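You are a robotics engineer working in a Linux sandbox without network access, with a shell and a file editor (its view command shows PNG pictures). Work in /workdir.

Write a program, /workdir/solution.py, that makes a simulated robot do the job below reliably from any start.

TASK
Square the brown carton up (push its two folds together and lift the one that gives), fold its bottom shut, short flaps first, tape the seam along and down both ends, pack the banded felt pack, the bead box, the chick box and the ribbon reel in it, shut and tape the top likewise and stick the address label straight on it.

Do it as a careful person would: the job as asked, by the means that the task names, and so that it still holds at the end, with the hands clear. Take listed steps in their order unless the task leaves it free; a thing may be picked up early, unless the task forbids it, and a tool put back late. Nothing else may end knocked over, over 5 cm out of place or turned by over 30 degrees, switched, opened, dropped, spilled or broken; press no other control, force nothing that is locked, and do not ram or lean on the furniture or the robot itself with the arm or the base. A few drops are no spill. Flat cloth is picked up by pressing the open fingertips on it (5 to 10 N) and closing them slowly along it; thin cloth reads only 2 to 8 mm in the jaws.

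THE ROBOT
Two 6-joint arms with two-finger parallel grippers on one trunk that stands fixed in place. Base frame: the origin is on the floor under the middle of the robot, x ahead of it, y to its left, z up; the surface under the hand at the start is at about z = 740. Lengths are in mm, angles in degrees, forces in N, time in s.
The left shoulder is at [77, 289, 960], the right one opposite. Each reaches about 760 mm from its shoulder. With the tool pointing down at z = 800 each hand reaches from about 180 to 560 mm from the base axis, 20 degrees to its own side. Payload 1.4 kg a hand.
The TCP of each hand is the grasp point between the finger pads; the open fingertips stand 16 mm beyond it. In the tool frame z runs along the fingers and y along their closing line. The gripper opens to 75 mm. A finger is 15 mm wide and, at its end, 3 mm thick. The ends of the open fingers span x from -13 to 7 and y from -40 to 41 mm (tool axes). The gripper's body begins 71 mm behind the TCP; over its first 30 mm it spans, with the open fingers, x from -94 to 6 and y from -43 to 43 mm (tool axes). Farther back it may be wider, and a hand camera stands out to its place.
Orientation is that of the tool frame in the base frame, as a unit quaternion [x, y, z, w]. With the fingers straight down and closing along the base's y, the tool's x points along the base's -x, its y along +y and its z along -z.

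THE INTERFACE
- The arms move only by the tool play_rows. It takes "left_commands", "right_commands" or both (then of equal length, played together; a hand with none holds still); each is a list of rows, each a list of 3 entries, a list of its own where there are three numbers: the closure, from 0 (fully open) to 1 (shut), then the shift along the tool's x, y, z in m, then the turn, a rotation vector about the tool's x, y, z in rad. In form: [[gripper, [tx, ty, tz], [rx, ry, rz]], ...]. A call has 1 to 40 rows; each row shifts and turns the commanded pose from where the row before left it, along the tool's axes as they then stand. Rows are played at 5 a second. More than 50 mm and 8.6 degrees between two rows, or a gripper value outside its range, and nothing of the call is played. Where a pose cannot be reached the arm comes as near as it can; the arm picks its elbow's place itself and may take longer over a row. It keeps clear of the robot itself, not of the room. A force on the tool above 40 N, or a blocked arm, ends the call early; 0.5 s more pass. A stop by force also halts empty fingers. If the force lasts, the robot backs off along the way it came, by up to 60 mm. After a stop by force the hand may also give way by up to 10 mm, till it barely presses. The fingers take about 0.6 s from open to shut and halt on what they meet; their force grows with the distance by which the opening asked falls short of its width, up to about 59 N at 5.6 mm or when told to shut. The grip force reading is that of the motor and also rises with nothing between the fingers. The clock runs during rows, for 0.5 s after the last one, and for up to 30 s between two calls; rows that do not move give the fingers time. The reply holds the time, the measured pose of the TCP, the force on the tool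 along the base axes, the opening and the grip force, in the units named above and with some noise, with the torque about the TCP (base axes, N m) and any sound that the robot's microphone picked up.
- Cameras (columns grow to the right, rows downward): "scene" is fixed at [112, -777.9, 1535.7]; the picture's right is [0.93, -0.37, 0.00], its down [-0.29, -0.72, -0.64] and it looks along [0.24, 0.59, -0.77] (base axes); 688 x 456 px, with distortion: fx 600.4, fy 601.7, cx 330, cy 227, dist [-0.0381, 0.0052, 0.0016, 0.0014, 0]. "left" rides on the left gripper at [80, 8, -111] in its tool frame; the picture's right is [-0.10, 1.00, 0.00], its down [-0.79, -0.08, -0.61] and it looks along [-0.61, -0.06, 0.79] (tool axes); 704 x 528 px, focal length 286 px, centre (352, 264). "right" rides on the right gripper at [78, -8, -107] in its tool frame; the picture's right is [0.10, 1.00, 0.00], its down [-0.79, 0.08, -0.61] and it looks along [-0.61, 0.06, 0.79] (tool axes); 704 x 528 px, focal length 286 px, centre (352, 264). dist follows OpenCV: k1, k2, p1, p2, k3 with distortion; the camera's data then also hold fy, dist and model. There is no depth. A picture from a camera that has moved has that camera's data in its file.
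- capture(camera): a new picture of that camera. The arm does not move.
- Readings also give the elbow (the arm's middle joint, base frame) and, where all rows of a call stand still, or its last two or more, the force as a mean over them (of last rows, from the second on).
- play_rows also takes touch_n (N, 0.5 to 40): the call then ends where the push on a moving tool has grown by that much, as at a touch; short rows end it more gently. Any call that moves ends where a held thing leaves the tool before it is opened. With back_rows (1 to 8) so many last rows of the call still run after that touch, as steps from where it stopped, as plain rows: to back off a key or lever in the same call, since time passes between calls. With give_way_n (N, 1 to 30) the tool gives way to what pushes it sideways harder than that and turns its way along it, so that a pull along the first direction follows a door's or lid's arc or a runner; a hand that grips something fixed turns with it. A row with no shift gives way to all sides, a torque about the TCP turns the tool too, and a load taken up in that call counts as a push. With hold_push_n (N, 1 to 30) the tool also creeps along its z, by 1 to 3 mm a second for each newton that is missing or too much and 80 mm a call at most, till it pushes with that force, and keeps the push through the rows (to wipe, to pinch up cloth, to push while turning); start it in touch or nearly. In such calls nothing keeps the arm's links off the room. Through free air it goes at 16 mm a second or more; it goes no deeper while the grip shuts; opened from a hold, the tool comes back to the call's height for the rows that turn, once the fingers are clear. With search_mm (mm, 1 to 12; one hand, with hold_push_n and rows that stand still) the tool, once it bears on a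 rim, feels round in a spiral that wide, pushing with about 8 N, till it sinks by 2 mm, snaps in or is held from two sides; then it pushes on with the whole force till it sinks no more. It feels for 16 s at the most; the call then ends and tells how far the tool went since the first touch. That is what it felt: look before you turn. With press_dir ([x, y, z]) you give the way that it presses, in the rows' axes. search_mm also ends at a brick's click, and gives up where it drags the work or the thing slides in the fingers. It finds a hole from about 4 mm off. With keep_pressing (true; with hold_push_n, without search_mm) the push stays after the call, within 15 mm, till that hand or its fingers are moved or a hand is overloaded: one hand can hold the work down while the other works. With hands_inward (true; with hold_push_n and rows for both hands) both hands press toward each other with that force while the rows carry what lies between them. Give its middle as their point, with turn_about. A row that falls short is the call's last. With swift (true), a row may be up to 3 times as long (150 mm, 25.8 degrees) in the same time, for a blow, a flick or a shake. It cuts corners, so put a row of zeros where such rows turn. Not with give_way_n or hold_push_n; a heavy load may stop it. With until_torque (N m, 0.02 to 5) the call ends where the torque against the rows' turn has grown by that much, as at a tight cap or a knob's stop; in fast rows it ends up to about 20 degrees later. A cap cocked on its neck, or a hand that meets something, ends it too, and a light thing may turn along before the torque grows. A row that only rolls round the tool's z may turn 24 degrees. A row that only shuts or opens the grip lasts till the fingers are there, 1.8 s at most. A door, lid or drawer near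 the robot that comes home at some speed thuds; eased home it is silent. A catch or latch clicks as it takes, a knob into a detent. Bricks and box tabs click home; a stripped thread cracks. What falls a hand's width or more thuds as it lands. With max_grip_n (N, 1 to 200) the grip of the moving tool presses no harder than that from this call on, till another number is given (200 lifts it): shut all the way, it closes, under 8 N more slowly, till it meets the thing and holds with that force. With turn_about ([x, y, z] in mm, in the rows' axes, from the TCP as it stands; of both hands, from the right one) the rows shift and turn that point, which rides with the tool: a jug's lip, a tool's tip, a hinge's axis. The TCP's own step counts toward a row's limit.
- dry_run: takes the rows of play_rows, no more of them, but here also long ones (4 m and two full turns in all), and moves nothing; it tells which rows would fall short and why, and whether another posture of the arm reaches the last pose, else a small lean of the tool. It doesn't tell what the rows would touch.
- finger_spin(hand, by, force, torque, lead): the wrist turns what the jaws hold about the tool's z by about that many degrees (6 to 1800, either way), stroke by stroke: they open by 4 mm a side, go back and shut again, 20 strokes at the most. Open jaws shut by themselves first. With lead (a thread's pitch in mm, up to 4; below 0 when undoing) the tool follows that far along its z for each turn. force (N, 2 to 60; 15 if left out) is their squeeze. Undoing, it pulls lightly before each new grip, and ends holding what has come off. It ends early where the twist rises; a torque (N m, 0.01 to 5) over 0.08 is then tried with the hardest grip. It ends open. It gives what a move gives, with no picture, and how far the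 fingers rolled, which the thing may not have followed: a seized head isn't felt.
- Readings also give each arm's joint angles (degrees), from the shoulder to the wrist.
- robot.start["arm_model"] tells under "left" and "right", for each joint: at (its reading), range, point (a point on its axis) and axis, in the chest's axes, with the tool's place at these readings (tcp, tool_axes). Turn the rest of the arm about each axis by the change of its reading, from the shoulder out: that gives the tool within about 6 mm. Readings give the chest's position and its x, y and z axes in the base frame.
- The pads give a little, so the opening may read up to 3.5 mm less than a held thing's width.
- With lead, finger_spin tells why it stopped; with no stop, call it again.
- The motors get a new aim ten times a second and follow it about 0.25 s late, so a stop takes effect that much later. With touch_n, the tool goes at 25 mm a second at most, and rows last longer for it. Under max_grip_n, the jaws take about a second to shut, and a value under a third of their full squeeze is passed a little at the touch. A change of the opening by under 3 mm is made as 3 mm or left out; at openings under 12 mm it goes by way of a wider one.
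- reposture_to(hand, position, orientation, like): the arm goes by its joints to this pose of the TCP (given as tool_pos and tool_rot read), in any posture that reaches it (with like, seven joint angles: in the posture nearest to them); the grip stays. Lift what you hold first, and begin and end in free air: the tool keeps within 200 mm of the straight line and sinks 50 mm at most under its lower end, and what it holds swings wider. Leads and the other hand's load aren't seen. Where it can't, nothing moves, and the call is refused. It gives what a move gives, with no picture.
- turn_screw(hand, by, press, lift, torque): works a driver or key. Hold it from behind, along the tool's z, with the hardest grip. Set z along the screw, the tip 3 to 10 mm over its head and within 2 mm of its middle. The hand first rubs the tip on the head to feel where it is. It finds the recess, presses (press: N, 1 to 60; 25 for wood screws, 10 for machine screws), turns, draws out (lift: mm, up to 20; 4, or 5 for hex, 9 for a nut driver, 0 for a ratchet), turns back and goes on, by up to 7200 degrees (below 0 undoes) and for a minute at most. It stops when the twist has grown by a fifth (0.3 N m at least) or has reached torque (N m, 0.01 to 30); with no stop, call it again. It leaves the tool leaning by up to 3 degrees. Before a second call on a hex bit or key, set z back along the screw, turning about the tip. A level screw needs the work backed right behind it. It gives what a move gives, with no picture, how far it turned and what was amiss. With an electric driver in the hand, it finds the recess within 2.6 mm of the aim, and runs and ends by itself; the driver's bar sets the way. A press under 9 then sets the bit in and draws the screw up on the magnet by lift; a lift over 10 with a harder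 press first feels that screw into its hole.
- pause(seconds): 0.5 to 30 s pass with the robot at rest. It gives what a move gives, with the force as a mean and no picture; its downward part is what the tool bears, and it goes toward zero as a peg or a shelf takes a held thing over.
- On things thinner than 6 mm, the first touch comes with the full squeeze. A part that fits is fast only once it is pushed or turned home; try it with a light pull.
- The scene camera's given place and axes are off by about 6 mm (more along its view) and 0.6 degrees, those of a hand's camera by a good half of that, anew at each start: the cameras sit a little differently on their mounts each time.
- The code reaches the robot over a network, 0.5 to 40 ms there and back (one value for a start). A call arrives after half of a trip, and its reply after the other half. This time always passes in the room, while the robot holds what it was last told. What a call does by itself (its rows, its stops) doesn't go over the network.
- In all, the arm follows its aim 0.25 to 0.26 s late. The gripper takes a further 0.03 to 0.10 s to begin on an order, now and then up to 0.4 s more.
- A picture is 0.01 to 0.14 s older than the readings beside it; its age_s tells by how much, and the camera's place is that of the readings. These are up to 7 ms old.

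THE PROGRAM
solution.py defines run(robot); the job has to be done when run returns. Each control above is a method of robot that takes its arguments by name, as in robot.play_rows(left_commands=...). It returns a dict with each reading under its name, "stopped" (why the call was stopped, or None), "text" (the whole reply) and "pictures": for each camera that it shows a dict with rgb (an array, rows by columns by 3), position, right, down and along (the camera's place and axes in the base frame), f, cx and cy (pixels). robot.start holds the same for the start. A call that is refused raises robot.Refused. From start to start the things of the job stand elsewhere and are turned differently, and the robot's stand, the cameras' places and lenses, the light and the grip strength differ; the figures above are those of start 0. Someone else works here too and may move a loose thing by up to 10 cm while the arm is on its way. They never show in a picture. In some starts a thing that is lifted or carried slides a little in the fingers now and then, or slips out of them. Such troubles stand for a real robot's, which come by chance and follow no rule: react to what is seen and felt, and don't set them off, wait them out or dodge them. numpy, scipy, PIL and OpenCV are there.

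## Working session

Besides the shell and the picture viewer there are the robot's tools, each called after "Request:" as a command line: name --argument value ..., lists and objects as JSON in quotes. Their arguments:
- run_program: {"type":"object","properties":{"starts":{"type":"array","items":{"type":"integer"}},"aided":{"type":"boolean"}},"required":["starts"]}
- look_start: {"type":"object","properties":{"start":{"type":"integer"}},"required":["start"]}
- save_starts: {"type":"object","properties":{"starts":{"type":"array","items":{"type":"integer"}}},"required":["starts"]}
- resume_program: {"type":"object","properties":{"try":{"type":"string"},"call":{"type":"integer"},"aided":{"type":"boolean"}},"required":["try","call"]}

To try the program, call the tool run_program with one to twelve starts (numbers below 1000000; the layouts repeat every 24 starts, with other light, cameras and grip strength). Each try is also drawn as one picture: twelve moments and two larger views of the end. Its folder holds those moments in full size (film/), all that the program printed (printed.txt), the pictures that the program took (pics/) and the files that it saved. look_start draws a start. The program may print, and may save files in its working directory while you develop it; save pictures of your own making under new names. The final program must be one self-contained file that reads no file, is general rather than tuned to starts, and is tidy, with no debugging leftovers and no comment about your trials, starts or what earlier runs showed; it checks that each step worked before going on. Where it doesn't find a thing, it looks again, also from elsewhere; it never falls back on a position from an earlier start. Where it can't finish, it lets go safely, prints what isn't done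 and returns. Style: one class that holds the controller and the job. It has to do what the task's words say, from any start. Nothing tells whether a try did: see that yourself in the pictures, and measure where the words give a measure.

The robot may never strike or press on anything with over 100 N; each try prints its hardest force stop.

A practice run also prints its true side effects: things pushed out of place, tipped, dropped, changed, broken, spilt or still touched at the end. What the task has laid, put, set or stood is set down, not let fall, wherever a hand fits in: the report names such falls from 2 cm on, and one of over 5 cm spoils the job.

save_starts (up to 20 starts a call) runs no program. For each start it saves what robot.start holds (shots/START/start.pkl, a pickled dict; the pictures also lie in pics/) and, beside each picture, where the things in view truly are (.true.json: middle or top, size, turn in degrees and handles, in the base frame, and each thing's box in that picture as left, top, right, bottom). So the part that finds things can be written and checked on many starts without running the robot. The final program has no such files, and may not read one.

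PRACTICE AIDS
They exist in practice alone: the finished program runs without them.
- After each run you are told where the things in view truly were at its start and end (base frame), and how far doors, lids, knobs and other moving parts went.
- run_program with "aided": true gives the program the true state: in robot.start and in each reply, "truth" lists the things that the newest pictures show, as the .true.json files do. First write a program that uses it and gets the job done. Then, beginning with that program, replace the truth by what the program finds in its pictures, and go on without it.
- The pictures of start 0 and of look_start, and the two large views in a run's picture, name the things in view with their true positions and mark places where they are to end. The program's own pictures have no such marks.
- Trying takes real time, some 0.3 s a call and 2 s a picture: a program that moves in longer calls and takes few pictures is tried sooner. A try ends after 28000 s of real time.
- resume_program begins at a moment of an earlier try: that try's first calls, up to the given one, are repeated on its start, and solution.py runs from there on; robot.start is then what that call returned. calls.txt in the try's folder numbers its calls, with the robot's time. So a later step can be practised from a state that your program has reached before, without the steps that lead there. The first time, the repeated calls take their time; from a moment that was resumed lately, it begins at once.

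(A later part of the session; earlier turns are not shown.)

Request:
run_program --starts '[252,253,254,255,256,257,258,259,260,261,262,263]'

```text
start 252: the program ran to its end; ended at 1266 s after 685 calls; force stops 0; side effects: none; picture: runs/145_start252/film.png
truly, at the start (base frame, mm): brown carton middle [434.0, -232.0, 742.0], turned -99.0 degrees; banded felt pack middle [359.0, 135.0, 753.0], turned -78.0 degrees; brown carton inside top [393.0, -225.0, 818.0], turned -99.0 degrees; bead box middle [245.0, -118.0, 754.0], turned 112.0 degrees; chick box middle [207.0, 32.0, 757.0], turned 64.0 degrees; ribbon reel middle [374.0, -50.0, 752.0], turned 134.0 degrees; address label middle [467.0, 25.0, 815.0], turned -89.0 degrees; brown carton left bottom flap middle [358.0, -184.0, 748.0], turned to 0.0 degrees (shut 90.0, open 0.0); brown carton front bottom flap middle [349.0, -218.0, 742.0], turned to 0.0 degrees (shut 90.0, open 0.0); brown carton left wall middle [440.0, -197.0, 748.0], turned to 2.0 degrees (shut 90.0, open 0.0); brown carton back bottom flap middle [325.0, -366.0, 751.0], turned to 0.0 degrees (shut 90.0, open 0.0); brown carton back wall middle [410.0, -380.0, 751.0], turned to 178.0 degrees (shut 90.0, open 0.0); brown carton right bottom flap middle [323.0, -401.0, 744.0], turned to -0.0 degrees (shut 90.0, open 0.0); brown carton left top flap middle [521.0, -210.0, 748.0], turned to 0.0 degrees (shut 90.0, open 0.0); brown carton front top flap middle [519.0, -245.0, 742.0], turned to 0.0 degrees (shut 90.0, open 0.0); brown carton right wall middle [405.0, -414.0, 744.0], turned to 2.0 degrees (shut 90.0, open 0.0)
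truly, at the end (base frame, mm): brown carton middle [374.0, -208.0, 790.0], turned 140.0 degrees; address label middle [407.0, -170.0, 840.0], turned -131.0 degrees; brown carton front top flap middle [399.0, -179.0, 838.0], turned to 90.2 degrees (shut 90.0, open 0.0); brown carton left top flap middle [478.0, -196.0, 834.0], turned to 90.2 degrees (shut 90.0, open 0.0); brown carton left wall middle [508.0, -220.0, 790.0], turned to 88.0 degrees (shut 90.0, open 0.0); brown carton back top flap middle [445.0, -117.0, 838.0], turned to 90.1 degrees (shut 90.0, open 0.0); brown carton right top flap middle [366.0, -100.0, 834.0], turned to 89.9 degrees (shut 90.0, open 0.0); red tape gun middle [389.0, -671.0, 769.0], turned 10.0 degrees; brown carton right wall middle [336.0, -76.0, 790.0], turned to 88.0 degrees (shut 90.0, open 0.0); leaflet middle [706.0, -342.0, 873.0], turned -96.0 degrees; brown carton back wall middle [469.0, -88.0, 790.0], turned to 92.0 degrees (shut 90.0, open 0.0)
truly, parts that move: brown carton left bottom flap turns from 90 (shut) to 0 (open) degrees: 0 at the start, 0 to 150.9 on the way, 89.7 at the end; brown carton front bottom flap turns from 90 (shut) to 0 (open) degrees: 0 at the start, -0.1 to 90.4 on the way, 90 at the end; brown carton left wall turns from 90 (shut) to 0 (open) degrees: 2 at the start, 2 to 135 on the way, 88 at the end; brown carton back bottom flap turns from 90 (shut) to 0 (open) degrees: 0 at the start, -15.7 to 90.3 on the way, 90 at the end; brown carton back wall turns from 90 (shut) to 0 (open) degrees: 178 at the start, 45 to 178 on the way, 92 at the end; brown carton right bottom flap turns from 90 (shut) to 0 (open) degrees: -0 at the start, -0 to 148.4 on the way, 89.7 at the end; brown carton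 left top flap turns from 90 (shut) to 0 (open) degrees: 0 at the start, -12.6 to 148.8 on the way, 90.2 at the end; brown carton front top flap turns from 90 (shut) to 0 (open) degrees: 0 at the start, -0.7 to 90.4 on the way, 90.2 at the end
Trouble while trying to pack the bead box: the bead box isn't between the fingers.
The carton is packed, taped and labelled.

start 253: the program ran to its end; ended at 1063 s after 594 calls; force stops 0; side effects: none; picture: runs/145_start253/film.png
truly, at the start (base frame, mm): brown carton middle [383.0, -105.0, 742.0], turned -90.0 degrees; banded felt pack middle [249.0, 94.0, 753.0], turned 108.0 degrees; brown carton inside top [341.0, -105.0, 818.0], turned -90.0 degrees; bead box middle [350.0, 100.0, 754.0], turned -49.0 degrees; chick box middle [423.0, 76.0, 757.0], turned -90.0 degrees; ribbon reel middle [273.0, 259.0, 752.0], turned -118.0 degrees; address label middle [538.0, 155.0, 815.0], turned -90.0 degrees; brown carton left bottom flap middle [301.0, -70.0, 748.0], turned to 0.0 degrees (shut 90.0, open 0.0); brown carton front bottom flap middle [297.0, -105.0, 742.0], turned to 0.0 degrees (shut 90.0, open 0.0); brown carton left wall middle [383.0, -70.0, 748.0], turned to 2.0 degrees (shut 90.0, open 0.0); brown carton back bottom flap middle [297.0, -255.0, 751.0], turned to 0.0 degrees (shut 90.0, open 0.0); brown carton back wall middle [383.0, -255.0, 751.0], turned to 178.0 degrees (shut 90.0, open 0.0); brown carton right bottom flap middle [301.0, -290.0, 744.0], turned to -0.0 degrees (shut 90.0, open 0.0); brown carton left top flap middle [465.0, -70.0, 748.0], turned to 0.0 degrees (shut 90.0, open 0.0); brown carton front top flap middle [469.0, -105.0, 742.0], turned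 to 0.0 degrees (shut 90.0, open 0.0); brown carton right wall middle [383.0, -290.0, 744.0], turned to 2.0 degrees (shut 90.0, open 0.0)
truly, at the end (base frame, mm): brown carton middle [386.0, -168.0, 790.0], turned 139.0 degrees; address label middle [417.0, -131.0, 840.0], turned -131.0 degrees; red tape gun middle [413.0, -526.0, 769.0], turned 4.0 degrees; brown carton front top flap middle [411.0, -139.0, 838.0], turned to 90.2 degrees (shut 90.0, open 0.0); brown carton left top flap middle [489.0, -157.0, 834.0], turned to 89.9 degrees (shut 90.0, open 0.0); brown carton left wall middle [519.0, -181.0, 790.0], turned to 88.2 degrees (shut 90.0, open 0.0); brown carton back top flap middle [458.0, -77.0, 838.0], turned to 90.1 degrees (shut 90.0, open 0.0); brown carton right top flap middle [379.0, -59.0, 834.0], turned to 90.5 degrees (shut 90.0, open 0.0); label feeder middle [564.0, 155.0, 777.0], turned -90.0 degrees; brown carton right wall middle [349.0, -35.0, 790.0], turned to 88.2 degrees (shut 90.0, open 0.0)
truly, parts that move: brown carton left bottom flap turns from 90 (shut) to 0 (open) degrees: 0 at the start, 0 to 146.6 on the way, 89.7 at the end; brown carton front bottom flap turns from 90 (shut) to 0 (open) degrees: 0 at the start, -3.2 to 90.3 on the way, 90 at the end; brown carton left wall turns from 90 (shut) to 0 (open) degrees: 2 at the start, 2 to 135 on the way, 88.2 at the end; brown carton back bottom flap turns from 90 (shut) to 0 (open) degrees: 0 at the start, -17.5 to 90.3 on the way, 90 at the end; brown carton back wall turns from 90 (shut) to 0 (open) degrees: 178 at the start, 45 to 178 on the way, 91.8 at the end; brown carton right bottom flap turns from 90 (shut) to 0 (open) degrees: -0 at the start, -0 to 146.9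 on the way, 89.7 at the end; brown carton left top flap turns from 90 (shut) to 0 (open) degrees: 0 at the start, -13.4 to 143.7 on the way, 89.9 at the end; brown carton front top flap turns from 90 (shut) to 0 (open) degrees: 0 at the start, 0 to 90.4 on the way, 90.2 at the end
Trouble while trying to pack the chick box: the chick box has slipped out of the fingers.
The carton is packed, taped and labelled.

start 254: the program ran to its end; ended at 1092 s after 589 calls; force stops 0; side effects: none; picture: runs/145_start254/film.png
truly, at the start (base frame, mm): brown carton middle [448.0, -254.0, 742.0], turned -96.0 degrees; banded felt pack middle [545.0, 8.0, 753.0], turned -87.0 degrees; brown carton inside top [406.0, -250.0, 818.0], turned -96.0 degrees; bead box middle [583.0, 121.0, 754.0], turned 19.0 degrees; chick box middle [466.0, 107.0, 757.0], turned 8.0 degrees; ribbon reel middle [367.0, 96.0, 752.0], turned 146.0 degrees; address label middle [638.0, 5.0, 815.0], turned -90.0 degrees; brown carton left bottom flap middle [369.0, -211.0, 748.0], turned to 0.0 degrees (shut 90.0, open 0.0); brown carton front bottom flap middle [362.0, -245.0, 742.0], turned to 0.0 degrees (shut 90.0, open 0.0); brown carton left wall middle [451.0, -219.0, 748.0], turned to 2.0 degrees (shut 90.0, open 0.0); brown carton back bottom flap middle [347.0, -394.0, 751.0], turned to 0.0 degrees (shut 90.0, open 0.0); brown carton back wall middle [433.0, -403.0, 751.0], turned to 178.0 degrees (shut 90.0, open 0.0); brown carton left top flap middle [533.0, -227.0, 748.0], turned to 0.0 degrees (shut 90.0, open 0.0); brown carton front top flap middle [533.0, -262.0, 742.0], turned to 0.0 degrees (shut 90.0, open 0.0); brown carton back top flap middle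 [519.0, -411.0, 751.0], turned to 0.0 degrees (shut 90.0, open 0.0)
truly, at the end (base frame, mm): brown carton middle [383.0, -173.0, 790.0], turned 139.0 degrees; address label middle [414.0, -132.0, 840.0], turned -130.0 degrees; brown carton front top flap middle [408.0, -144.0, 838.0], turned to 90.2 degrees (shut 90.0, open 0.0); brown carton left top flap middle [485.0, -163.0, 834.0], turned to 90.0 degrees (shut 90.0, open 0.0); brown carton left wall middle [515.0, -187.0, 790.0], turned to 87.5 degrees (shut 90.0, open 0.0); brown carton back top flap middle [454.0, -82.0, 838.0], turned to 90.1 degrees (shut 90.0, open 0.0); brown carton right top flap middle [376.0, -63.0, 832.0], turned to 92.8 degrees (shut 90.0, open 0.0); red tape gun middle [506.0, -674.0, 769.0], turned 6.0 degrees; brown carton right wall middle [347.0, -39.0, 790.0], turned to 87.5 degrees (shut 90.0, open 0.0)
truly, parts that move: brown carton left bottom flap turns from 90 (shut) to 0 (open) degrees: 0 at the start, 0 to 147.9 on the way, 89.7 at the end; brown carton front bottom flap turns from 90 (shut) to 0 (open) degrees: 0 at the start, -1.5 to 90.3 on the way, 90 at the end; brown carton left wall turns from 90 (shut) to 0 (open) degrees: 2 at the start, 2 to 135 on the way, 87.5 at the end; brown carton back bottom flap turns from 90 (shut) to 0 (open) degrees: 0 at the start, -18.2 to 90.3 on the way, 89.9 at the end; brown carton back wall turns from 90 (shut) to 0 (open) degrees: 178 at the start, 45 to 178 on the way, 92.5 at the end; brown carton left top flap turns from 90 (shut) to 0 (open) degrees: 0 at the start, -10.5 to 148.4 on the way, 90 at the end; brown carton front top flap turns from 90 (shut) to 0 (open) degrees: 0 at the start, -1.4 to 90.4 on the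 way, 90.2 at the end; brown carton back top flap turns from 90 (shut) to 0 (open) degrees: 0 at the start, 0 to 90.3 on the way, 90.1 at the end
The carton is packed, taped and labelled.

start 255: the program ran to its end; ended at 1308 s after 725 calls; force stops 0; side effects: none; picture: runs/145_start255/film.png
truly, at the start (base frame, mm): brown carton middle [504.0, -326.0, 742.0], turned -101.0 degrees; banded felt pack middle [522.0, 56.0, 753.0], turned 160.0 degrees; brown carton inside top [463.0, -317.0, 818.0], turned -101.0 degrees; bead box middle [429.0, -54.0, 754.0], turned 8.0 degrees; chick box middle [573.0, -135.0, 757.0], turned 174.0 degrees; ribbon reel middle [362.0, 141.0, 752.0], turned 72.0 degrees; address label middle [652.0, 41.0, 815.0], turned -103.0 degrees; brown carton left bottom flap middle [430.0, -275.0, 748.0], turned to 0.0 degrees (shut 90.0, open 0.0); brown carton front bottom flap middle [419.0, -308.0, 742.0], turned to 0.0 degrees (shut 90.0, open 0.0); brown carton left wall middle [511.0, -291.0, 748.0], turned to 2.0 degrees (shut 90.0, open 0.0); brown carton back bottom flap middle [390.0, -455.0, 751.0], turned to 0.0 degrees (shut 90.0, open 0.0); brown carton right bottom flap middle [386.0, -491.0, 744.0], turned to -0.0 degrees (shut 90.0, open 0.0); brown carton back wall middle [474.0, -472.0, 751.0], turned to 178.0 degrees (shut 90.0, open 0.0); brown carton left top flap middle [592.0, -307.0, 748.0], turned to 0.0 degrees (shut 90.0, open 0.0); brown carton front top flap middle [589.0, -343.0, 742.0], turned to 0.0 degrees (shut 90.0, open 0.0); brown carton right wall middle [467.0, -507.0, 744.0], turned to 2.0 degrees (shut 90.0, open 0.0)
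truly, at the end (base frame, mm): brown carton middle [399.0, -171.0, 790.0], turned 139.0 degrees; address label middle [431.0, -138.0, 840.0], turned -136.0 degrees; brown carton front top flap middle [424.0, -143.0, 838.0], turned to 90.2 degrees (shut 90.0, open 0.0); brown carton left top flap middle [501.0, -161.0, 834.0], turned to 89.9 degrees (shut 90.0, open 0.0); brown carton left wall middle [531.0, -185.0, 790.0], turned to 87.4 degrees (shut 90.0, open 0.0); brown carton back top flap middle [470.0, -80.0, 838.0], turned to 90.1 degrees (shut 90.0, open 0.0); brown carton right top flap middle [392.0, -62.0, 833.0], turned to 92.0 degrees (shut 90.0, open 0.0); brown carton right wall middle [363.0, -38.0, 790.0], turned to 87.4 degrees (shut 90.0, open 0.0)
truly, parts that move: brown carton left bottom flap turns from 90 (shut) to 0 (open) degrees: 0 at the start, 0 to 149.5 on the way, 89.7 at the end; brown carton front bottom flap turns from 90 (shut) to 0 (open) degrees: 0 at the start, -0.1 to 90.4 on the way, 90 at the end; brown carton left wall turns from 90 (shut) to 0 (open) degrees: 2 at the start, 2 to 135 on the way, 87.4 at the end; brown carton back bottom flap turns from 90 (shut) to 0 (open) degrees: 0 at the start, -17 to 90.3 on the way, 89.9 at the end; brown carton right bottom flap turns from 90 (shut) to 0 (open) degrees: -0 at the start, -0 to 149.3 on the way, 89.7 at the end; brown carton back wall turns from 90 (shut) to 0 (open) degrees: 178 at the start, 45 to 178 on the way, 92.6 at the end; brown carton left top flap turns from 90 (shut) to 0 (open) degrees: 0 at the start, -13 to 145.9 on the way, 89.9 at the end; brown carton front top flap turns from 90 (shut) to 0 (open) degrees: 0 at the start, -1.5 to 90.4 on the way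, 90.2 at the end
Trouble while trying to pack the felt pack: the felt pack has slipped out of the fingers.
Trouble while trying to tape the top: the gun has slipped out of the fingers.
Trouble while trying to turn the tape gun to the hand: the fingers missed the tape gun's handle.
The carton is packed, taped and labelled.

start 256: the program ran to its end; ended at 1402 s after 767 calls; force stops 0; side effects: none; picture: runs/145_start256/film.png
truly, at the start (base frame, mm): brown carton middle [491.0, -267.0, 742.0], turned -20.0 degrees; banded felt pack middle [532.0, 167.0, 753.0], turned -68.0 degrees; brown carton inside top [477.0, -307.0, 818.0], turned -20.0 degrees; bead box middle [384.0, -63.0, 754.0], turned 158.0 degrees; chick box middle [454.0, 33.0, 757.0], turned -11.0 degrees; ribbon reel middle [377.0, 174.0, 752.0], turned 122.0 degrees; address label middle [656.0, 50.0, 815.0], turned -117.0 degrees; brown carton left wall middle [458.0, -256.0, 748.0], turned to 2.0 degrees (shut 90.0, open 0.0); brown carton left bottom flap middle [430.0, -333.0, 748.0], turned to 0.0 degrees (shut 90.0, open 0.0); brown carton left top flap middle [485.0, -178.0, 748.0], turned to 0.0 degrees (shut 90.0, open 0.0); brown carton front bottom flap middle [462.0, -349.0, 742.0], turned to 0.0 degrees (shut 90.0, open 0.0); brown carton front top flap middle [520.0, -186.0, 742.0], turned to 0.0 degrees (shut 90.0, open 0.0); brown carton back wall middle [632.0, -318.0, 751.0], turned to 178.0 degrees (shut 90.0, open 0.0); brown carton back bottom flap middle [603.0, -399.0, 751.0], turned to 0.0 degrees (shut 90.0, open 0.0); brown carton back top flap middle [661.0, -236.0, 751.0], turned to 0.0 degrees (shut 90.0, open 0.0); brown carton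 right top flap middle [693.0, -252.0, 744.0], turned to -0.0 degrees (shut 90.0, open 0.0)
truly, at the end (base frame, mm): brown carton middle [391.0, -169.0, 790.0], turned 142.0 degrees; address label middle [424.0, -131.0, 840.0], turned -128.0 degrees; brown carton front top flap middle [415.0, -139.0, 838.0], turned to 90.2 degrees (shut 90.0, open 0.0); brown carton left top flap middle [496.0, -154.0, 834.0], turned to 89.9 degrees (shut 90.0, open 0.0); brown carton left wall middle [527.0, -178.0, 790.0], turned to 89.8 degrees (shut 90.0, open 0.0); brown carton right top flap middle [381.0, -63.0, 834.0], turned to 90.9 degrees (shut 90.0, open 0.0); brown carton back top flap middle [462.0, -78.0, 838.0], turned to 90.1 degrees (shut 90.0, open 0.0); red tape gun middle [562.0, -577.0, 769.0], turned 27.0 degrees; brown carton right wall middle [350.0, -40.0, 790.0], turned to 89.8 degrees (shut 90.0, open 0.0)
truly, parts that move: brown carton left wall turns from 90 (shut) to 0 (open) degrees: 2 at the start, 2 to 135 on the way, 89.8 at the end; brown carton left bottom flap turns from 90 (shut) to 0 (open) degrees: 0 at the start, 0 to 154 on the way, 89.7 at the end; brown carton left top flap turns from 90 (shut) to 0 (open) degrees: 0 at the start, -13.7 to 146.7 on the way, 89.9 at the end; brown carton front bottom flap turns from 90 (shut) to 0 (open) degrees: 0 at the start, -1.9 to 90.5 on the way, 89.9 at the end; brown carton front top flap turns from 90 (shut) to 0 (open) degrees: 0 at the start, -0.1 to 90.4 on the way, 90.2 at the end; brown carton back wall turns from 90 (shut) to 0 (open) degrees: 178 at the start, 45 to 178 on the way, 90.2 at the end; brown carton back bottom flap turns from 90 (shut) to 0 (open) degrees: 0 at the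 start, -17.3 to 90.5 on the way, 89.9 at the end; brown carton back top flap turns from 90 (shut) to 0 (open) degrees: 0 at the start, -0.7 to 90.3 on the way, 90.1 at the end
Trouble while trying to tape the bottom: the tape didn't come all the way.
Trouble while trying to pack the chick box: the chick box isn't between the fingers.
Trouble while trying to tape the top: the gun has slipped out of the fingers.
The carton is packed, taped and labelled.

start 257: the program ran to its end; ended at 1217 s after 662 calls; force stops 0; side effects: none; picture: runs/145_start257/film.png
truly, at the start (base frame, mm): banded felt pack middle [432.0, 65.0, 753.0], turned 89.0 degrees; brown carton inside top [511.0, -180.0, 818.0], turned -141.0 degrees; bead box middle [324.0, 1.0, 754.0], turned -38.0 degrees; chick box middle [607.0, 26.0, 757.0], turned 177.0 degrees; ribbon reel middle [384.0, 195.0, 752.0], turned 126.0 degrees; address label middle [590.0, 160.0, 815.0], turned -64.0 degrees; brown carton back bottom flap middle [367.0, -241.0, 751.0], turned to 0.0 degrees (shut 90.0, open 0.0); brown carton right bottom flap middle [342.0, -266.0, 744.0], turned to -0.0 degrees (shut 90.0, open 0.0); brown carton back wall middle [422.0, -307.0, 751.0], turned to 178.0 degrees (shut 90.0, open 0.0); brown carton front bottom flap middle [483.0, -146.0, 742.0], turned to 0.0 degrees (shut 90.0, open 0.0); brown carton left bottom flap middle [513.0, -127.0, 748.0], turned to 0.0 degrees (shut 90.0, open 0.0); brown carton left wall middle [565.0, -190.0, 748.0], turned to 2.0 degrees (shut 90.0, open 0.0); brown carton back top flap middle [476.0, -374.0, 751.0], turned to 0.0 degrees (shut 90.0, open 0.0); brown carton front top flap middle [592.0, -280.0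, 742.0], turned to 0.0 degrees (shut 90.0, open 0.0); brown carton left top flap middle [617.0, -254.0, 748.0], turned to 0.0 degrees (shut 90.0, open 0.0)
truly, at the end (base frame, mm): brown carton middle [372.0, -158.0, 790.0], turned 136.0 degrees; address label middle [402.0, -125.0, 840.0], turned -134.0 degrees; brown carton front top flap middle [399.0, -131.0, 838.0], turned to 90.2 degrees (shut 90.0, open 0.0); brown carton left top flap middle [475.0, -153.0, 834.0], turned to 89.9 degrees (shut 90.0, open 0.0); brown carton left wall middle [504.0, -178.0, 790.0], turned to 87.5 degrees (shut 90.0, open 0.0); red tape gun middle [498.0, -598.0, 769.0], turned 27.0 degrees; brown carton back top flap middle [448.0, -71.0, 838.0], turned to 90.1 degrees (shut 90.0, open 0.0); brown carton right top flap middle [371.0, -48.0, 834.0], turned to 90.0 degrees (shut 90.0, open 0.0)
truly, parts that move: brown carton back bottom flap turns from 90 (shut) to 0 (open) degrees: 0 at the start, -16.8 to 90.3 on the way, 90 at the end; brown carton right bottom flap turns from 90 (shut) to 0 (open) degrees: -0 at the start, -0 to 146.8 on the way, 89.7 at the end; brown carton back wall turns from 90 (shut) to 0 (open) degrees: 178 at the start, 45 to 178 on the way, 92.5 at the end; brown carton front bottom flap turns from 90 (shut) to 0 (open) degrees: 0 at the start, -1.7 to 90.4 on the way, 90 at the end; brown carton left bottom flap turns from 90 (shut) to 0 (open) degrees: 0 at the start, 0 to 151.6 on the way, 89.7 at the end; brown carton left wall turns from 90 (shut) to 0 (open) degrees: 2 at the start, 2 to 135 on the way, 87.5 at the end; brown carton back top flap turns from 90 (shut) to 0 (open) degrees: 0 at the start, 0 to 90.3 on the way, 90.1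 at the end; brown carton front top flap turns from 90 (shut) to 0 (open) degrees: 0 at the start, 0 to 90.3 on the way, 90.2 at the end
Trouble while trying to tape the top: the tape gun has slid in the fingers.
The carton is packed, taped and labelled.

start 258: the program ran to its end; ended at 701 s after 384 calls; force stops 0; side effects: none; picture: runs/145_start258/film.png
truly, at the start (base frame, mm): brown carton middle [377.0, -207.0, 742.0], turned -84.0 degrees; banded felt pack middle [361.0, 54.0, 753.0], turned -86.0 degrees; brown carton inside top [335.0, -211.0, 818.0], turned -84.0 degrees; bead box middle [220.0, 243.0, 754.0], turned 93.0 degrees; chick box middle [263.0, 48.0, 757.0], turned 44.0 degrees; ribbon reel middle [311.0, 202.0, 752.0], turned 116.0 degrees; address label middle [516.0, 98.0, 815.0], turned -104.0 degrees; brown carton left bottom flap middle [291.0, -180.0, 748.0], turned to 0.0 degrees (shut 90.0, open 0.0); brown carton left wall middle [373.0, -172.0, 748.0], turned to 2.0 degrees (shut 90.0, open 0.0); brown carton front bottom flap middle [291.0, -216.0, 742.0], turned to 0.0 degrees (shut 90.0, open 0.0); label feeder middle [541.0, 91.0, 777.0], turned -104.0 degrees; brown carton left top flap middle [455.0, -164.0, 748.0], turned to 0.0 degrees (shut 90.0, open 0.0); brown carton front top flap middle [462.0, -199.0, 742.0], turned to 0.0 degrees (shut 90.0, open 0.0); brown carton back bottom flap middle [305.0, -365.0, 751.0], turned to 0.0 degrees (shut 90.0, open 0.0); brown carton back wall middle [391.0, -356.0, 751.0], turned to 178.0 degrees (shut 90.0, open 0.0); brown carton right bottom flap middle [313.0, -399.0, 744.0], turned to -0.0 degrees (shut 90.0, open 0.0)
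truly, at the end (base frame, mm): brown carton middle [394.0, -344.0, 790.0], turned 169.0 degrees; banded felt pack middle [417.0, -232.0, 760.0], turned -11.0 degrees; brown carton inside top [409.0, -268.0, 748.0], turned 169.0 degrees; bead box middle [220.0, 243.0, 754.0], turned 93.0 degrees; ribbon reel middle [311.0, 202.0, 752.0], turned 116.0 degrees; address label middle [516.0, 98.0, 815.0], turned -104.0 degrees; brown carton front top flap middle [394.0, -343.0, 876.0], turned to 1.2 degrees (shut 90.0, open 0.0); brown carton right top flap middle [298.0, -247.0, 872.0], turned to 0.3 degrees (shut 90.0, open 0.0); brown carton left top flap middle [516.0, -288.0, 872.0], turned to 1.5 degrees (shut 90.0, open 0.0); brown carton back top flap middle [420.0, -193.0, 876.0], turned to 1.1 degrees (shut 90.0, open 0.0); brown carton right wall middle [297.0, -247.0, 790.0], turned to 89.0 degrees (shut 90.0, open 0.0); brown carton front bottom flap middle [401.0, -306.0, 742.0], turned to 90.2 degrees (shut 90.0, open 0.0); brown carton left wall middle [517.0, -289.0, 790.0], turned to 89.0 degrees (shut 90.0, open 0.0); brown carton right bottom flap middle [335.0, -254.0, 746.0], turned to 89.9 degrees (shut 90.0, open 0.0); brown carton back wall middle [420.0, -192.0, 790.0], turned to 91.0 degrees (shut 90.0, open 0.0); red tape gun middle [379.0, -606.0, 769.0], turned 24.0 degrees
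truly, parts that move: brown carton left bottom flap turns from 90 (shut) to 0 (open) degrees: 0 at the start, 0 to 148 on the way, 89.9 at the end; brown carton left wall turns from 90 (shut) to 0 (open) degrees: 2 at the start, 2 to 135 on the way, 89 at the end; brown carton front bottom flap turns from 90 (shut) to 0 (open) degrees: 0 at the start, -2 to 90.3 on the way, 90.2 at the end; brown carton left top flap turns from 90 (shut) to 0 (open) degrees: 0 at the start, -13.5 to 1.7 on the way, 1.5 at the end; brown carton front top flap turns from 90 (shut) to 0 (open) degrees: 0 at the start, -0.1 to 3.7 on the way, 1.2 at the end; brown carton back bottom flap turns from 90 (shut) to 0 (open) degrees: 0 at the start, -17.4 to 90.2 on the way, 90.1 at the end; brown carton back wall turns from 90 (shut) to 0 (open) degrees: 178 at the start, 45 to 178 on the way, 91 at the end; brown carton right bottom flap turns from 90 (shut) to 0 (open) degrees: -0 at the start, -0 to 145.9 on the way, 89.9 at the end
Trouble while trying to pack the bead box: the bead box lies out of reach.
Trouble while trying to pack the bead box: the bead box lies out of reach.
Trouble while trying to pack the bead box: the bead box lies out of reach.
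Trouble while trying to pack the bead box: the bead box lies out of reach.
Trouble while trying to pack the bead box: the bead box lies out of reach.
Trouble while trying to pack the bead box: the bead box lies out of reach.
Giving up: Stuck('6 attempts to pack the bead box have failed'). Not done: pack the bead box; pack the chick box; pack the ribbon reel; choose a place for the packed carton; fold the top's short flaps; crease the top's short flaps; fold the top's long flaps; tape the top; put the tape gun back; stick the label on; take the hands away.

start 259: the program ran to its end; ended at 1201 s after 676 calls; force stops 0; side effects: none; picture: runs/145_start259/film.png
truly, at the start (base frame, mm): banded felt pack middle [486.0, 285.0, 753.0], turned -82.0 degrees; brown carton inside top [461.0, -82.0, 818.0], turned -94.0 degrees; bead box middle [377.0, 92.0, 754.0], turned 120.0 degrees; chick box middle [356.0, 211.0, 757.0], turned 140.0 degrees; ribbon reel middle [369.0, 346.0, 752.0], turned 164.0 degrees; address label middle [669.0, 175.0, 815.0], turned -98.0 degrees; brown carton front bottom flap middle [417.0, -79.0, 742.0], turned to 0.0 degrees (shut 90.0, open 0.0); brown carton left bottom flap middle [423.0, -45.0, 748.0], turned to 0.0 degrees (shut 90.0, open 0.0); brown carton back bottom flap middle [408.0, -229.0, 751.0], turned to 0.0 degrees (shut 90.0, open 0.0); brown carton right bottom flap middle [409.0, -264.0, 744.0], turned to -0.0 degrees (shut 90.0, open 0.0); brown carton left wall middle [505.0, -50.0, 748.0], turned to 2.0 degrees (shut 90.0, open 0.0); brown carton back wall middle [494.0, -234.0, 751.0], turned to 178.0 degrees (shut 90.0, open 0.0); brown carton right wall middle [492.0, -270.0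, 744.0], turned to 2.0 degrees (shut 90.0, open 0.0); brown carton left top flap middle [588.0, -55.0, 748.0], turned to 0.0 degrees (shut 90.0, open 0.0); brown carton front top flap middle [589.0, -90.0, 742.0], turned to 0.0 degrees (shut 90.0, open 0.0); brown carton back top flap middle [580.0, -240.0, 751.0], turned to 0.0 degrees (shut 90.0, open 0.0)
truly, at the end (base frame, mm): brown carton middle [355.0, -169.0, 790.0], turned 134.0 degrees; address label middle [388.0, -136.0, 840.0], turned -136.0 degrees; brown carton front top flap middle [382.0, -142.0, 838.0], turned to 90.3 degrees (shut 90.0, open 0.0); brown carton left top flap middle [460.0, -167.0, 834.0], turned to 90.7 degrees (shut 90.0, open 0.0); red tape gun middle [530.0, -467.0, 769.0], turned 14.0 degrees; brown carton left wall middle [487.0, -194.0, 790.0], turned to 88.7 degrees (shut 90.0, open 0.0); brown carton back top flap middle [435.0, -86.0, 838.0], turned to 90.2 degrees (shut 90.0, open 0.0); brown carton right top flap middle [358.0, -61.0, 834.0], turned to 90.2 degrees (shut 90.0, open 0.0); brown carton back wall middle [463.0, -59.0, 790.0], turned to 91.3 degrees (shut 90.0, open 0.0); brown carton right wall middle [331.0, -34.0, 790.0], turned to 88.7 degrees (shut 90.0, open 0.0)
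truly, parts that move: brown carton front bottom flap turns from 90 (shut) to 0 (open) degrees: 0 at the start, -1.6 to 90.3 on the way, 90 at the end; brown carton left bottom flap turns from 90 (shut) to 0 (open) degrees: 0 at the start, 0 to 148.8 on the way, 89.7 at the end; brown carton back bottom flap turns from 90 (shut) to 0 (open) degrees: 0 at the start, -19.8 to 90.3 on the way, 90 at the end; brown carton right bottom flap turns from 90 (shut) to 0 (open) degrees: -0 at the start, -0 to 145.7 on the way, 89.7 at the end; brown carton left wall turns from 90 (shut) to 0 (open) degrees: 2 at the start, 2 to 135 on the way, 88.7 at the end; brown carton back wall turns from 90 (shut) to 0 (open) degrees: 178 at the start, 45 to 178 on the way, 91.3 at the end; brown carton right wall turns from 90 (shut) to 0 (open) degrees: 2 at the start, 2 to 135 on the way, 88.7 at the end; brown carton left top flap turns from 90 (shut) to 0 (open) degrees: 0 at the start, -13.3 to 149.8 on the way, 90.7 at the end
Trouble while trying to pack the felt pack: the felt pack isn't between the fingers.
Trouble while trying to tape the top: the tape didn't take on the end wall.
The carton is packed, taped and labelled.

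start 260: the program ran to its end; ended at 1090 s after 581 calls; force stops 0; side effects: none; picture: runs/145_start260/film.png
truly, at the start (base frame, mm): brown carton middle [434.0, -277.0, 742.0], turned -91.0 degrees; banded felt pack middle [460.0, 125.0, 753.0], turned 93.0 degrees; brown carton inside top [392.0, -276.0, 818.0], turned -91.0 degrees; bead box middle [552.0, -117.0, 754.0], turned 131.0 degrees; chick box middle [316.0, 45.0, 757.0], turned -170.0 degrees; ribbon reel middle [279.0, 151.0, 752.0], turned -70.0 degrees; address label middle [588.0, 55.0, 815.0], turned -90.0 degrees; brown carton left bottom flap middle [352.0, -240.0, 748.0], turned to 0.0 degrees (shut 90.0, open 0.0); brown carton front bottom flap middle [348.0, -275.0, 742.0], turned to 0.0 degrees (shut 90.0, open 0.0); brown carton left wall middle [435.0, -241.0, 748.0], turned to 2.0 degrees (shut 90.0, open 0.0); brown carton left top flap middle [517.0, -242.0, 748.0], turned to 0.0 degrees (shut 90.0, open 0.0); brown carton back bottom flap middle [346.0, -425.0, 751.0], turned to 0.0 degrees (shut 90.0, open 0.0); brown carton front top flap middle [520.0, -278.0, 742.0], turned to 0.0 degrees (shut 90.0, open 0.0); brown carton back wall middle [432.0, -426.0, 751.0], turned to 178.0 degrees (shut 90.0, open 0.0); brown carton back top flap middle [519.0, -427.0, 751.0], turned to 0.0 degrees (shut 90.0, open 0.0); red tape gun middle [467.0, -623.0, 769.0], turned 5.0 degrees
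truly, at the end (base frame, mm): brown carton middle [396.0, -211.0, 790.0], turned 141.0 degrees; address label middle [429.0, -172.0, 840.0], turned -129.0 degrees; brown carton front top flap middle [421.0, -181.0, 838.0], turned to 90.2 degrees (shut 90.0, open 0.0); brown carton left top flap middle [502.0, -198.0, 834.0], turned to 89.9 degrees (shut 90.0, open 0.0); brown carton left wall middle [532.0, -222.0, 790.0], turned to 89.7 degrees (shut 90.0, open 0.0); brown carton right top flap middle [388.0, -104.0, 834.0], turned to 90.5 degrees (shut 90.0, open 0.0); brown carton back top flap middle [469.0, -121.0, 838.0], turned to 89.9 degrees (shut 90.0, open 0.0); red tape gun middle [459.0, -632.0, 769.0], turned 5.0 degrees; brown carton right wall middle [358.0, -80.0, 790.0], turned to 89.7 degrees (shut 90.0, open 0.0); brown carton back wall middle [493.0, -92.0, 790.0], turned to 90.3 degrees (shut 90.0, open 0.0)
truly, parts that move: brown carton left bottom flap turns from 90 (shut) to 0 (open) degrees: 0 at the start, 0 to 148.4 on the way, 89.7 at the end; brown carton front bottom flap turns from 90 (shut) to 0 (open) degrees: 0 at the start, -4.5 to 90.3 on the way, 89.9 at the end; brown carton left wall turns from 90 (shut) to 0 (open) degrees: 2 at the start, 2 to 135 on the way, 89.7 at the end; brown carton left top flap turns from 90 (shut) to 0 (open) degrees: 0 at the start, -12.3 to 144.3 on the way, 89.9 at the end; brown carton back bottom flap turns from 90 (shut) to 0 (open) degrees: 0 at the start, -18.5 to 90.2 on the way, 89.9 at the end; brown carton front top flap turns from 90 (shut) to 0 (open) degrees: 0 at the start, -1.9 to 90.4 on the way, 90.2 at the end; brown carton back wall turns from 90 (shut) to 0 (open) degrees: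 178 at the start, 45 to 178 on the way, 90.3 at the end; brown carton back top flap turns from 90 (shut) to 0 (open) degrees: 0 at the start, -0.3 to 90.1 on the way, 89.9 at the end
The carton is packed, taped and labelled.

start 261: the program ran to its end; ended at 1082 s after 583 calls; force stops 0; side effects: none; picture: runs/145_start261/film.png
truly, at the start (base frame, mm): brown carton middle [395.0, -184.0, 742.0], turned -85.0 degrees; banded felt pack middle [284.0, 87.0, 753.0], turned -11.0 degrees; brown carton inside top [353.0, -188.0, 818.0], turned -85.0 degrees; bead box middle [418.0, 108.0, 754.0], turned -162.0 degrees; chick box middle [385.0, -16.0, 757.0], turned -13.0 degrees; ribbon reel middle [392.0, 219.0, 752.0], turned -72.0 degrees; address label middle [540.0, 106.0, 815.0], turned -83.0 degrees; brown carton front bottom flap middle [309.0, -192.0, 742.0], turned to 0.0 degrees (shut 90.0, open 0.0); brown carton left bottom flap middle [310.0, -156.0, 748.0], turned to 0.0 degrees (shut 90.0, open 0.0); brown carton back bottom flap middle [322.0, -341.0, 751.0], turned to 0.0 degrees (shut 90.0, open 0.0); brown carton left wall middle [392.0, -149.0, 748.0], turned to 2.0 degrees (shut 90.0, open 0.0); brown carton back wall middle [408.0, -333.0, 751.0], turned to 178.0 degrees (shut 90.0, open 0.0); brown carton right bottom flap middle [329.0, -376.0, 744.0], turned to -0.0 degrees (shut 90.0, open 0.0); brown carton right wall middle [411.0, -368.0, 744.0], turned to 2.0 degrees (shut 90.0, open 0.0); brown carton front top flap middle [481.0, -176.0, 742.0], turned to 0.0 degrees (shut 90.0, open 0.0); brown carton left top flap middle [474.0, -142.0, 748.0], turned to 0.0 degrees (shut 90.0, open 0.0)
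truly, at the end (base frame, mm): brown carton middle [396.0, -156.0, 790.0], turned 139.0 degrees; address label middle [426.0, -116.0, 840.0], turned -131.0 degrees; red tape gun middle [390.0, -563.0, 769.0], turned -16.0 degrees; brown carton front top flap middle [421.0, -127.0, 838.0], turned to 90.2 degrees (shut 90.0, open 0.0); brown carton left top flap middle [499.0, -145.0, 834.0], turned to 89.9 degrees (shut 90.0, open 0.0); brown carton left wall middle [529.0, -169.0, 790.0], turned to 87.5 degrees (shut 90.0, open 0.0); brown carton back top flap middle [467.0, -65.0, 838.0], turned to 90.1 degrees (shut 90.0, open 0.0); brown carton right top flap middle [389.0, -47.0, 833.0], turned to 91.4 degrees (shut 90.0, open 0.0)
truly, parts that move: brown carton front bottom flap turns from 90 (shut) to 0 (open) degrees: 0 at the start, -2.1 to 90.3 on the way, 90 at the end; brown carton left bottom flap turns from 90 (shut) to 0 (open) degrees: 0 at the start, 0 to 147.5 on the way, 89.7 at the end; brown carton back bottom flap turns from 90 (shut) to 0 (open) degrees: 0 at the start, -19.5 to 90.3 on the way, 90 at the end; brown carton left wall turns from 90 (shut) to 0 (open) degrees: 2 at the start, 2 to 135 on the way, 87.5 at the end; brown carton back wall turns from 90 (shut) to 0 (open) degrees: 178 at the start, 45 to 178 on the way, 92.5 at the end; brown carton right bottom flap turns from 90 (shut) to 0 (open) degrees: -0 at the start, -0 to 146.3 on the way, 89.7 at the end; brown carton right wall turns from 90 (shut) to 0 (open) degrees: 2 at the start, 2 to 135 on the way, 87.5 at the end; brown carton front top flap turns from 90 (shut) to 0 (open) degrees: 0 at the start, -0.5 to 90.4 on the way, 90.2 at the end
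The carton is packed, taped and labelled.

start 262: the program ran to its end; ended at 1273 s after 688 calls; force stops 0; side effects: none; picture: runs/145_start262/film.png
truly, at the start (base frame, mm): brown carton middle [445.0, -317.0, 742.0], turned -95.0 degrees; banded felt pack middle [603.0, -108.0, 753.0], turned -18.0 degrees; brown carton inside top [403.0, -313.0, 818.0], turned -95.0 degrees; bead box middle [342.0, -93.0, 754.0], turned 87.0 degrees; chick box middle [451.0, 205.0, 757.0], turned -143.0 degrees; ribbon reel middle [458.0, 15.0, 752.0], turned 172.0 degrees; address label middle [617.0, 71.0, 815.0], turned -91.0 degrees; brown carton left bottom flap middle [366.0, -275.0, 748.0], turned to 0.0 degrees (shut 90.0, open 0.0); brown carton front bottom flap middle [359.0, -310.0, 742.0], turned to 0.0 degrees (shut 90.0, open 0.0); brown carton left wall middle [448.0, -282.0, 748.0], turned to 2.0 degrees (shut 90.0, open 0.0); brown carton back bottom flap middle [346.0, -459.0, 751.0], turned to 0.0 degrees (shut 90.0, open 0.0); brown carton left top flap middle [530.0, -289.0, 748.0], turned to 0.0 degrees (shut 90.0, open 0.0); brown carton back wall middle [432.0, -466.0, 751.0], turned to 178.0 degrees (shut 90.0, open 0.0); brown carton front top flap middle [531.0, -324.0, 742.0], turned to 0.0 degrees (shut 90.0, open 0.0); brown carton back top flap middle [518.0, -474.0, 751.0], turned to 0.0 degrees (shut 90.0, open 0.0)
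truly, at the end (base frame, mm): brown carton middle [394.0, -187.0, 790.0], turned 139.0 degrees; address label middle [425.0, -155.0, 840.0], turned -130.0 degrees; brown carton front top flap middle [419.0, -159.0, 838.0], turned to 90.2 degrees (shut 90.0, open 0.0); brown carton left top flap middle [499.0, -178.0, 834.0], turned to 89.9 degrees (shut 90.0, open 0.0); brown carton left wall middle [528.0, -203.0, 790.0], turned to 89.5 degrees (shut 90.0, open 0.0); brown carton right top flap middle [389.0, -81.0, 834.0], turned to 89.9 degrees (shut 90.0, open 0.0); brown carton back top flap middle [469.0, -100.0, 838.0], turned to 90.0 degrees (shut 90.0, open 0.0); red tape gun middle [474.0, -664.0, 769.0], turned -2.0 degrees; brown carton right wall middle [360.0, -55.0, 790.0], turned to 89.5 degrees (shut 90.0, open 0.0); brown carton back wall middle [494.0, -71.0, 790.0], turned to 90.5 degrees (shut 90.0, open 0.0)
truly, parts that move: brown carton left bottom flap turns from 90 (shut) to 0 (open) degrees: 0 at the start, 0 to 143.1 on the way, 89.7 at the end; brown carton front bottom flap turns from 90 (shut) to 0 (open) degrees: 0 at the start, -2.3 to 90.3 on the way, 90 at the end; brown carton left wall turns from 90 (shut) to 0 (open) degrees: 2 at the start, 2 to 135 on the way, 89.5 at the end; brown carton back bottom flap turns from 90 (shut) to 0 (open) degrees: 0 at the start, -16.9 to 90.3 on the way, 89.9 at the end; brown carton left top flap turns from 90 (shut) to 0 (open) degrees: 0 at the start, -10.2 to 145.6 on the way, 89.9 at the end; brown carton back wall turns from 90 (shut) to 0 (open) degrees: 178 at the start, 45 to 178 on the way, 90.5 at the end; brown carton front top flap turns from 90 (shut) to 0 (open) degrees: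 0 at the start, 0 to 90.3 on the way, 90.2 at the end; brown carton back top flap turns from 90 (shut) to 0 (open) degrees: 0 at the start, 0 to 90.3 on the way, 90 at the end
Trouble while trying to move the ribbon reel out of the way: the ribbon reel has slipped out of the fingers.
Trouble while trying to tape the top: the tape didn't take on the end wall.
The carton is packed, taped and labelled.

start 263: the program ran to its end; ended at 1569 s after 906 calls; force stops 0; side effects: none; picture: runs/145_start263/film.png
truly, at the start (base frame, mm): banded felt pack middle [398.0, 172.0, 753.0], turned -2.0 degrees; brown carton inside top [518.0, -193.0, 818.0], turned -121.0 degrees; bead box middle [387.0, -82.0, 754.0], turned -166.0 degrees; chick box middle [343.0, 15.0, 757.0], turned -161.0 degrees; ribbon reel middle [288.0, 165.0, 752.0], turned 129.0 degrees; address label middle [596.0, 69.0, 815.0], turned -65.0 degrees; brown carton back bottom flap middle [403.0, -298.0, 751.0], turned to 0.0 degrees (shut 90.0, open 0.0); brown carton front bottom flap middle [480.0, -170.0, 742.0], turned to 0.0 degrees (shut 90.0, open 0.0); brown carton right bottom flap middle [388.0, -331.0, 744.0], turned to -0.0 degrees (shut 90.0, open 0.0); brown carton left bottom flap middle [501.0, -142.0, 748.0], turned to 0.0 degrees (shut 90.0, open 0.0); brown carton back wall middle [477.0, -343.0, 751.0], turned to 178.0 degrees (shut 90.0, open 0.0); brown carton right wall middle [458.0, -373.0, 744.0], turned to 2.0 degrees (shut 90.0, open 0.0); brown carton left wall middle [572.0, -184.0, 748.0], turned to 2.0 degrees (shut 90.0, open 0.0); label feeder middle [619.0, 80.0, 777.0], turned -65.0 degrees; brown carton back top flap middle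 [551.0, -387.0, 751.0], turned to 0.0 degrees (shut 90.0, open 0.0); brown carton right top flap middle [529.0, -415.0, 744.0], turned to -0.0 degrees (shut 90.0, open 0.0)
truly, at the end (base frame, mm): brown carton middle [397.0, -207.0, 790.0], turned 143.0 degrees; address label middle [430.0, -167.0, 840.0], turned -127.0 degrees; brown carton front top flap middle [420.0, -177.0, 838.0], turned to 90.3 degrees (shut 90.0, open 0.0); brown carton left top flap middle [502.0, -190.0, 834.0], turned to 90.5 degrees (shut 90.0, open 0.0); brown carton left wall middle [532.0, -213.0, 790.0], turned to 89.8 degrees (shut 90.0, open 0.0); brown carton right top flap middle [384.0, -102.0, 832.0], turned to 93.4 degrees (shut 90.0, open 0.0); red tape gun middle [512.0, -560.0, 769.0], turned -4.0 degrees; brown carton back top flap middle [466.0, -115.0, 838.0], turned to 90.2 degrees (shut 90.0, open 0.0); brown carton right wall middle [353.0, -79.0, 790.0], turned to 89.8 degrees (shut 90.0, open 0.0); brown carton back wall middle [489.0, -84.0, 790.0], turned to 90.2 degrees (shut 90.0, open 0.0); brown carton back bottom flap middle [466.0, -115.0, 742.0], turned to 90.0 degrees (shut 90.0, open 0.0)
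truly, parts that move: brown carton back bottom flap turns from 90 (shut) to 0 (open) degrees: 0 at the start, -18.5 to 90.3 on the way, 90 at the end; brown carton front bottom flap turns from 90 (shut) to 0 (open) degrees: 0 at the start, -2.5 to 90.4 on the way, 90 at the end; brown carton right bottom flap turns from 90 (shut) to 0 (open) degrees: -0 at the start, -0 to 149.2 on the way, 89.7 at the end; brown carton left bottom flap turns from 90 (shut) to 0 (open) degrees: 0 at the start, 0 to 149.4 on the way, 89.7 at the end; brown carton back wall turns from 90 (shut) to 0 (open) degrees: 178 at the start, 45 to 178 on the way, 90.2 at the end; brown carton right wall turns from 90 (shut) to 0 (open) degrees: 2 at the start, 2 to 135 on the way, 89.8 at the end; brown carton left wall turns from 90 (shut) to 0 (open) degrees: 2 at the start, 2 to 135 on the way, 89.8 at the end; brown carton back top flap turns from 90 (shut) to 0 (open) degrees: 0 at the start, -0.2 to 90.7 on the way, 90.2 at the end
Trouble while trying to move the chick box out of the way: the chick box isn't between the fingers.
Trouble while trying to tape the bottom: the gun has slipped out of the fingers.
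Trouble while trying to tape the bottom: the gun has slipped out of the fingers.
Trouble while trying to tape the top: an arm was stopped at its work.
Trouble while trying to tape the top: the gun has slipped out of the fingers.
Trouble while trying to tape the top: the tape didn't come all the way.
The carton is packed, taped and labelled.
```

```bash
cd /workdir; cp solution.py v145.py; python3 /tmp/ends.py 145 252 253 254 255 256 257 258 259 260 261 262 263
```

```text
(no output)
```

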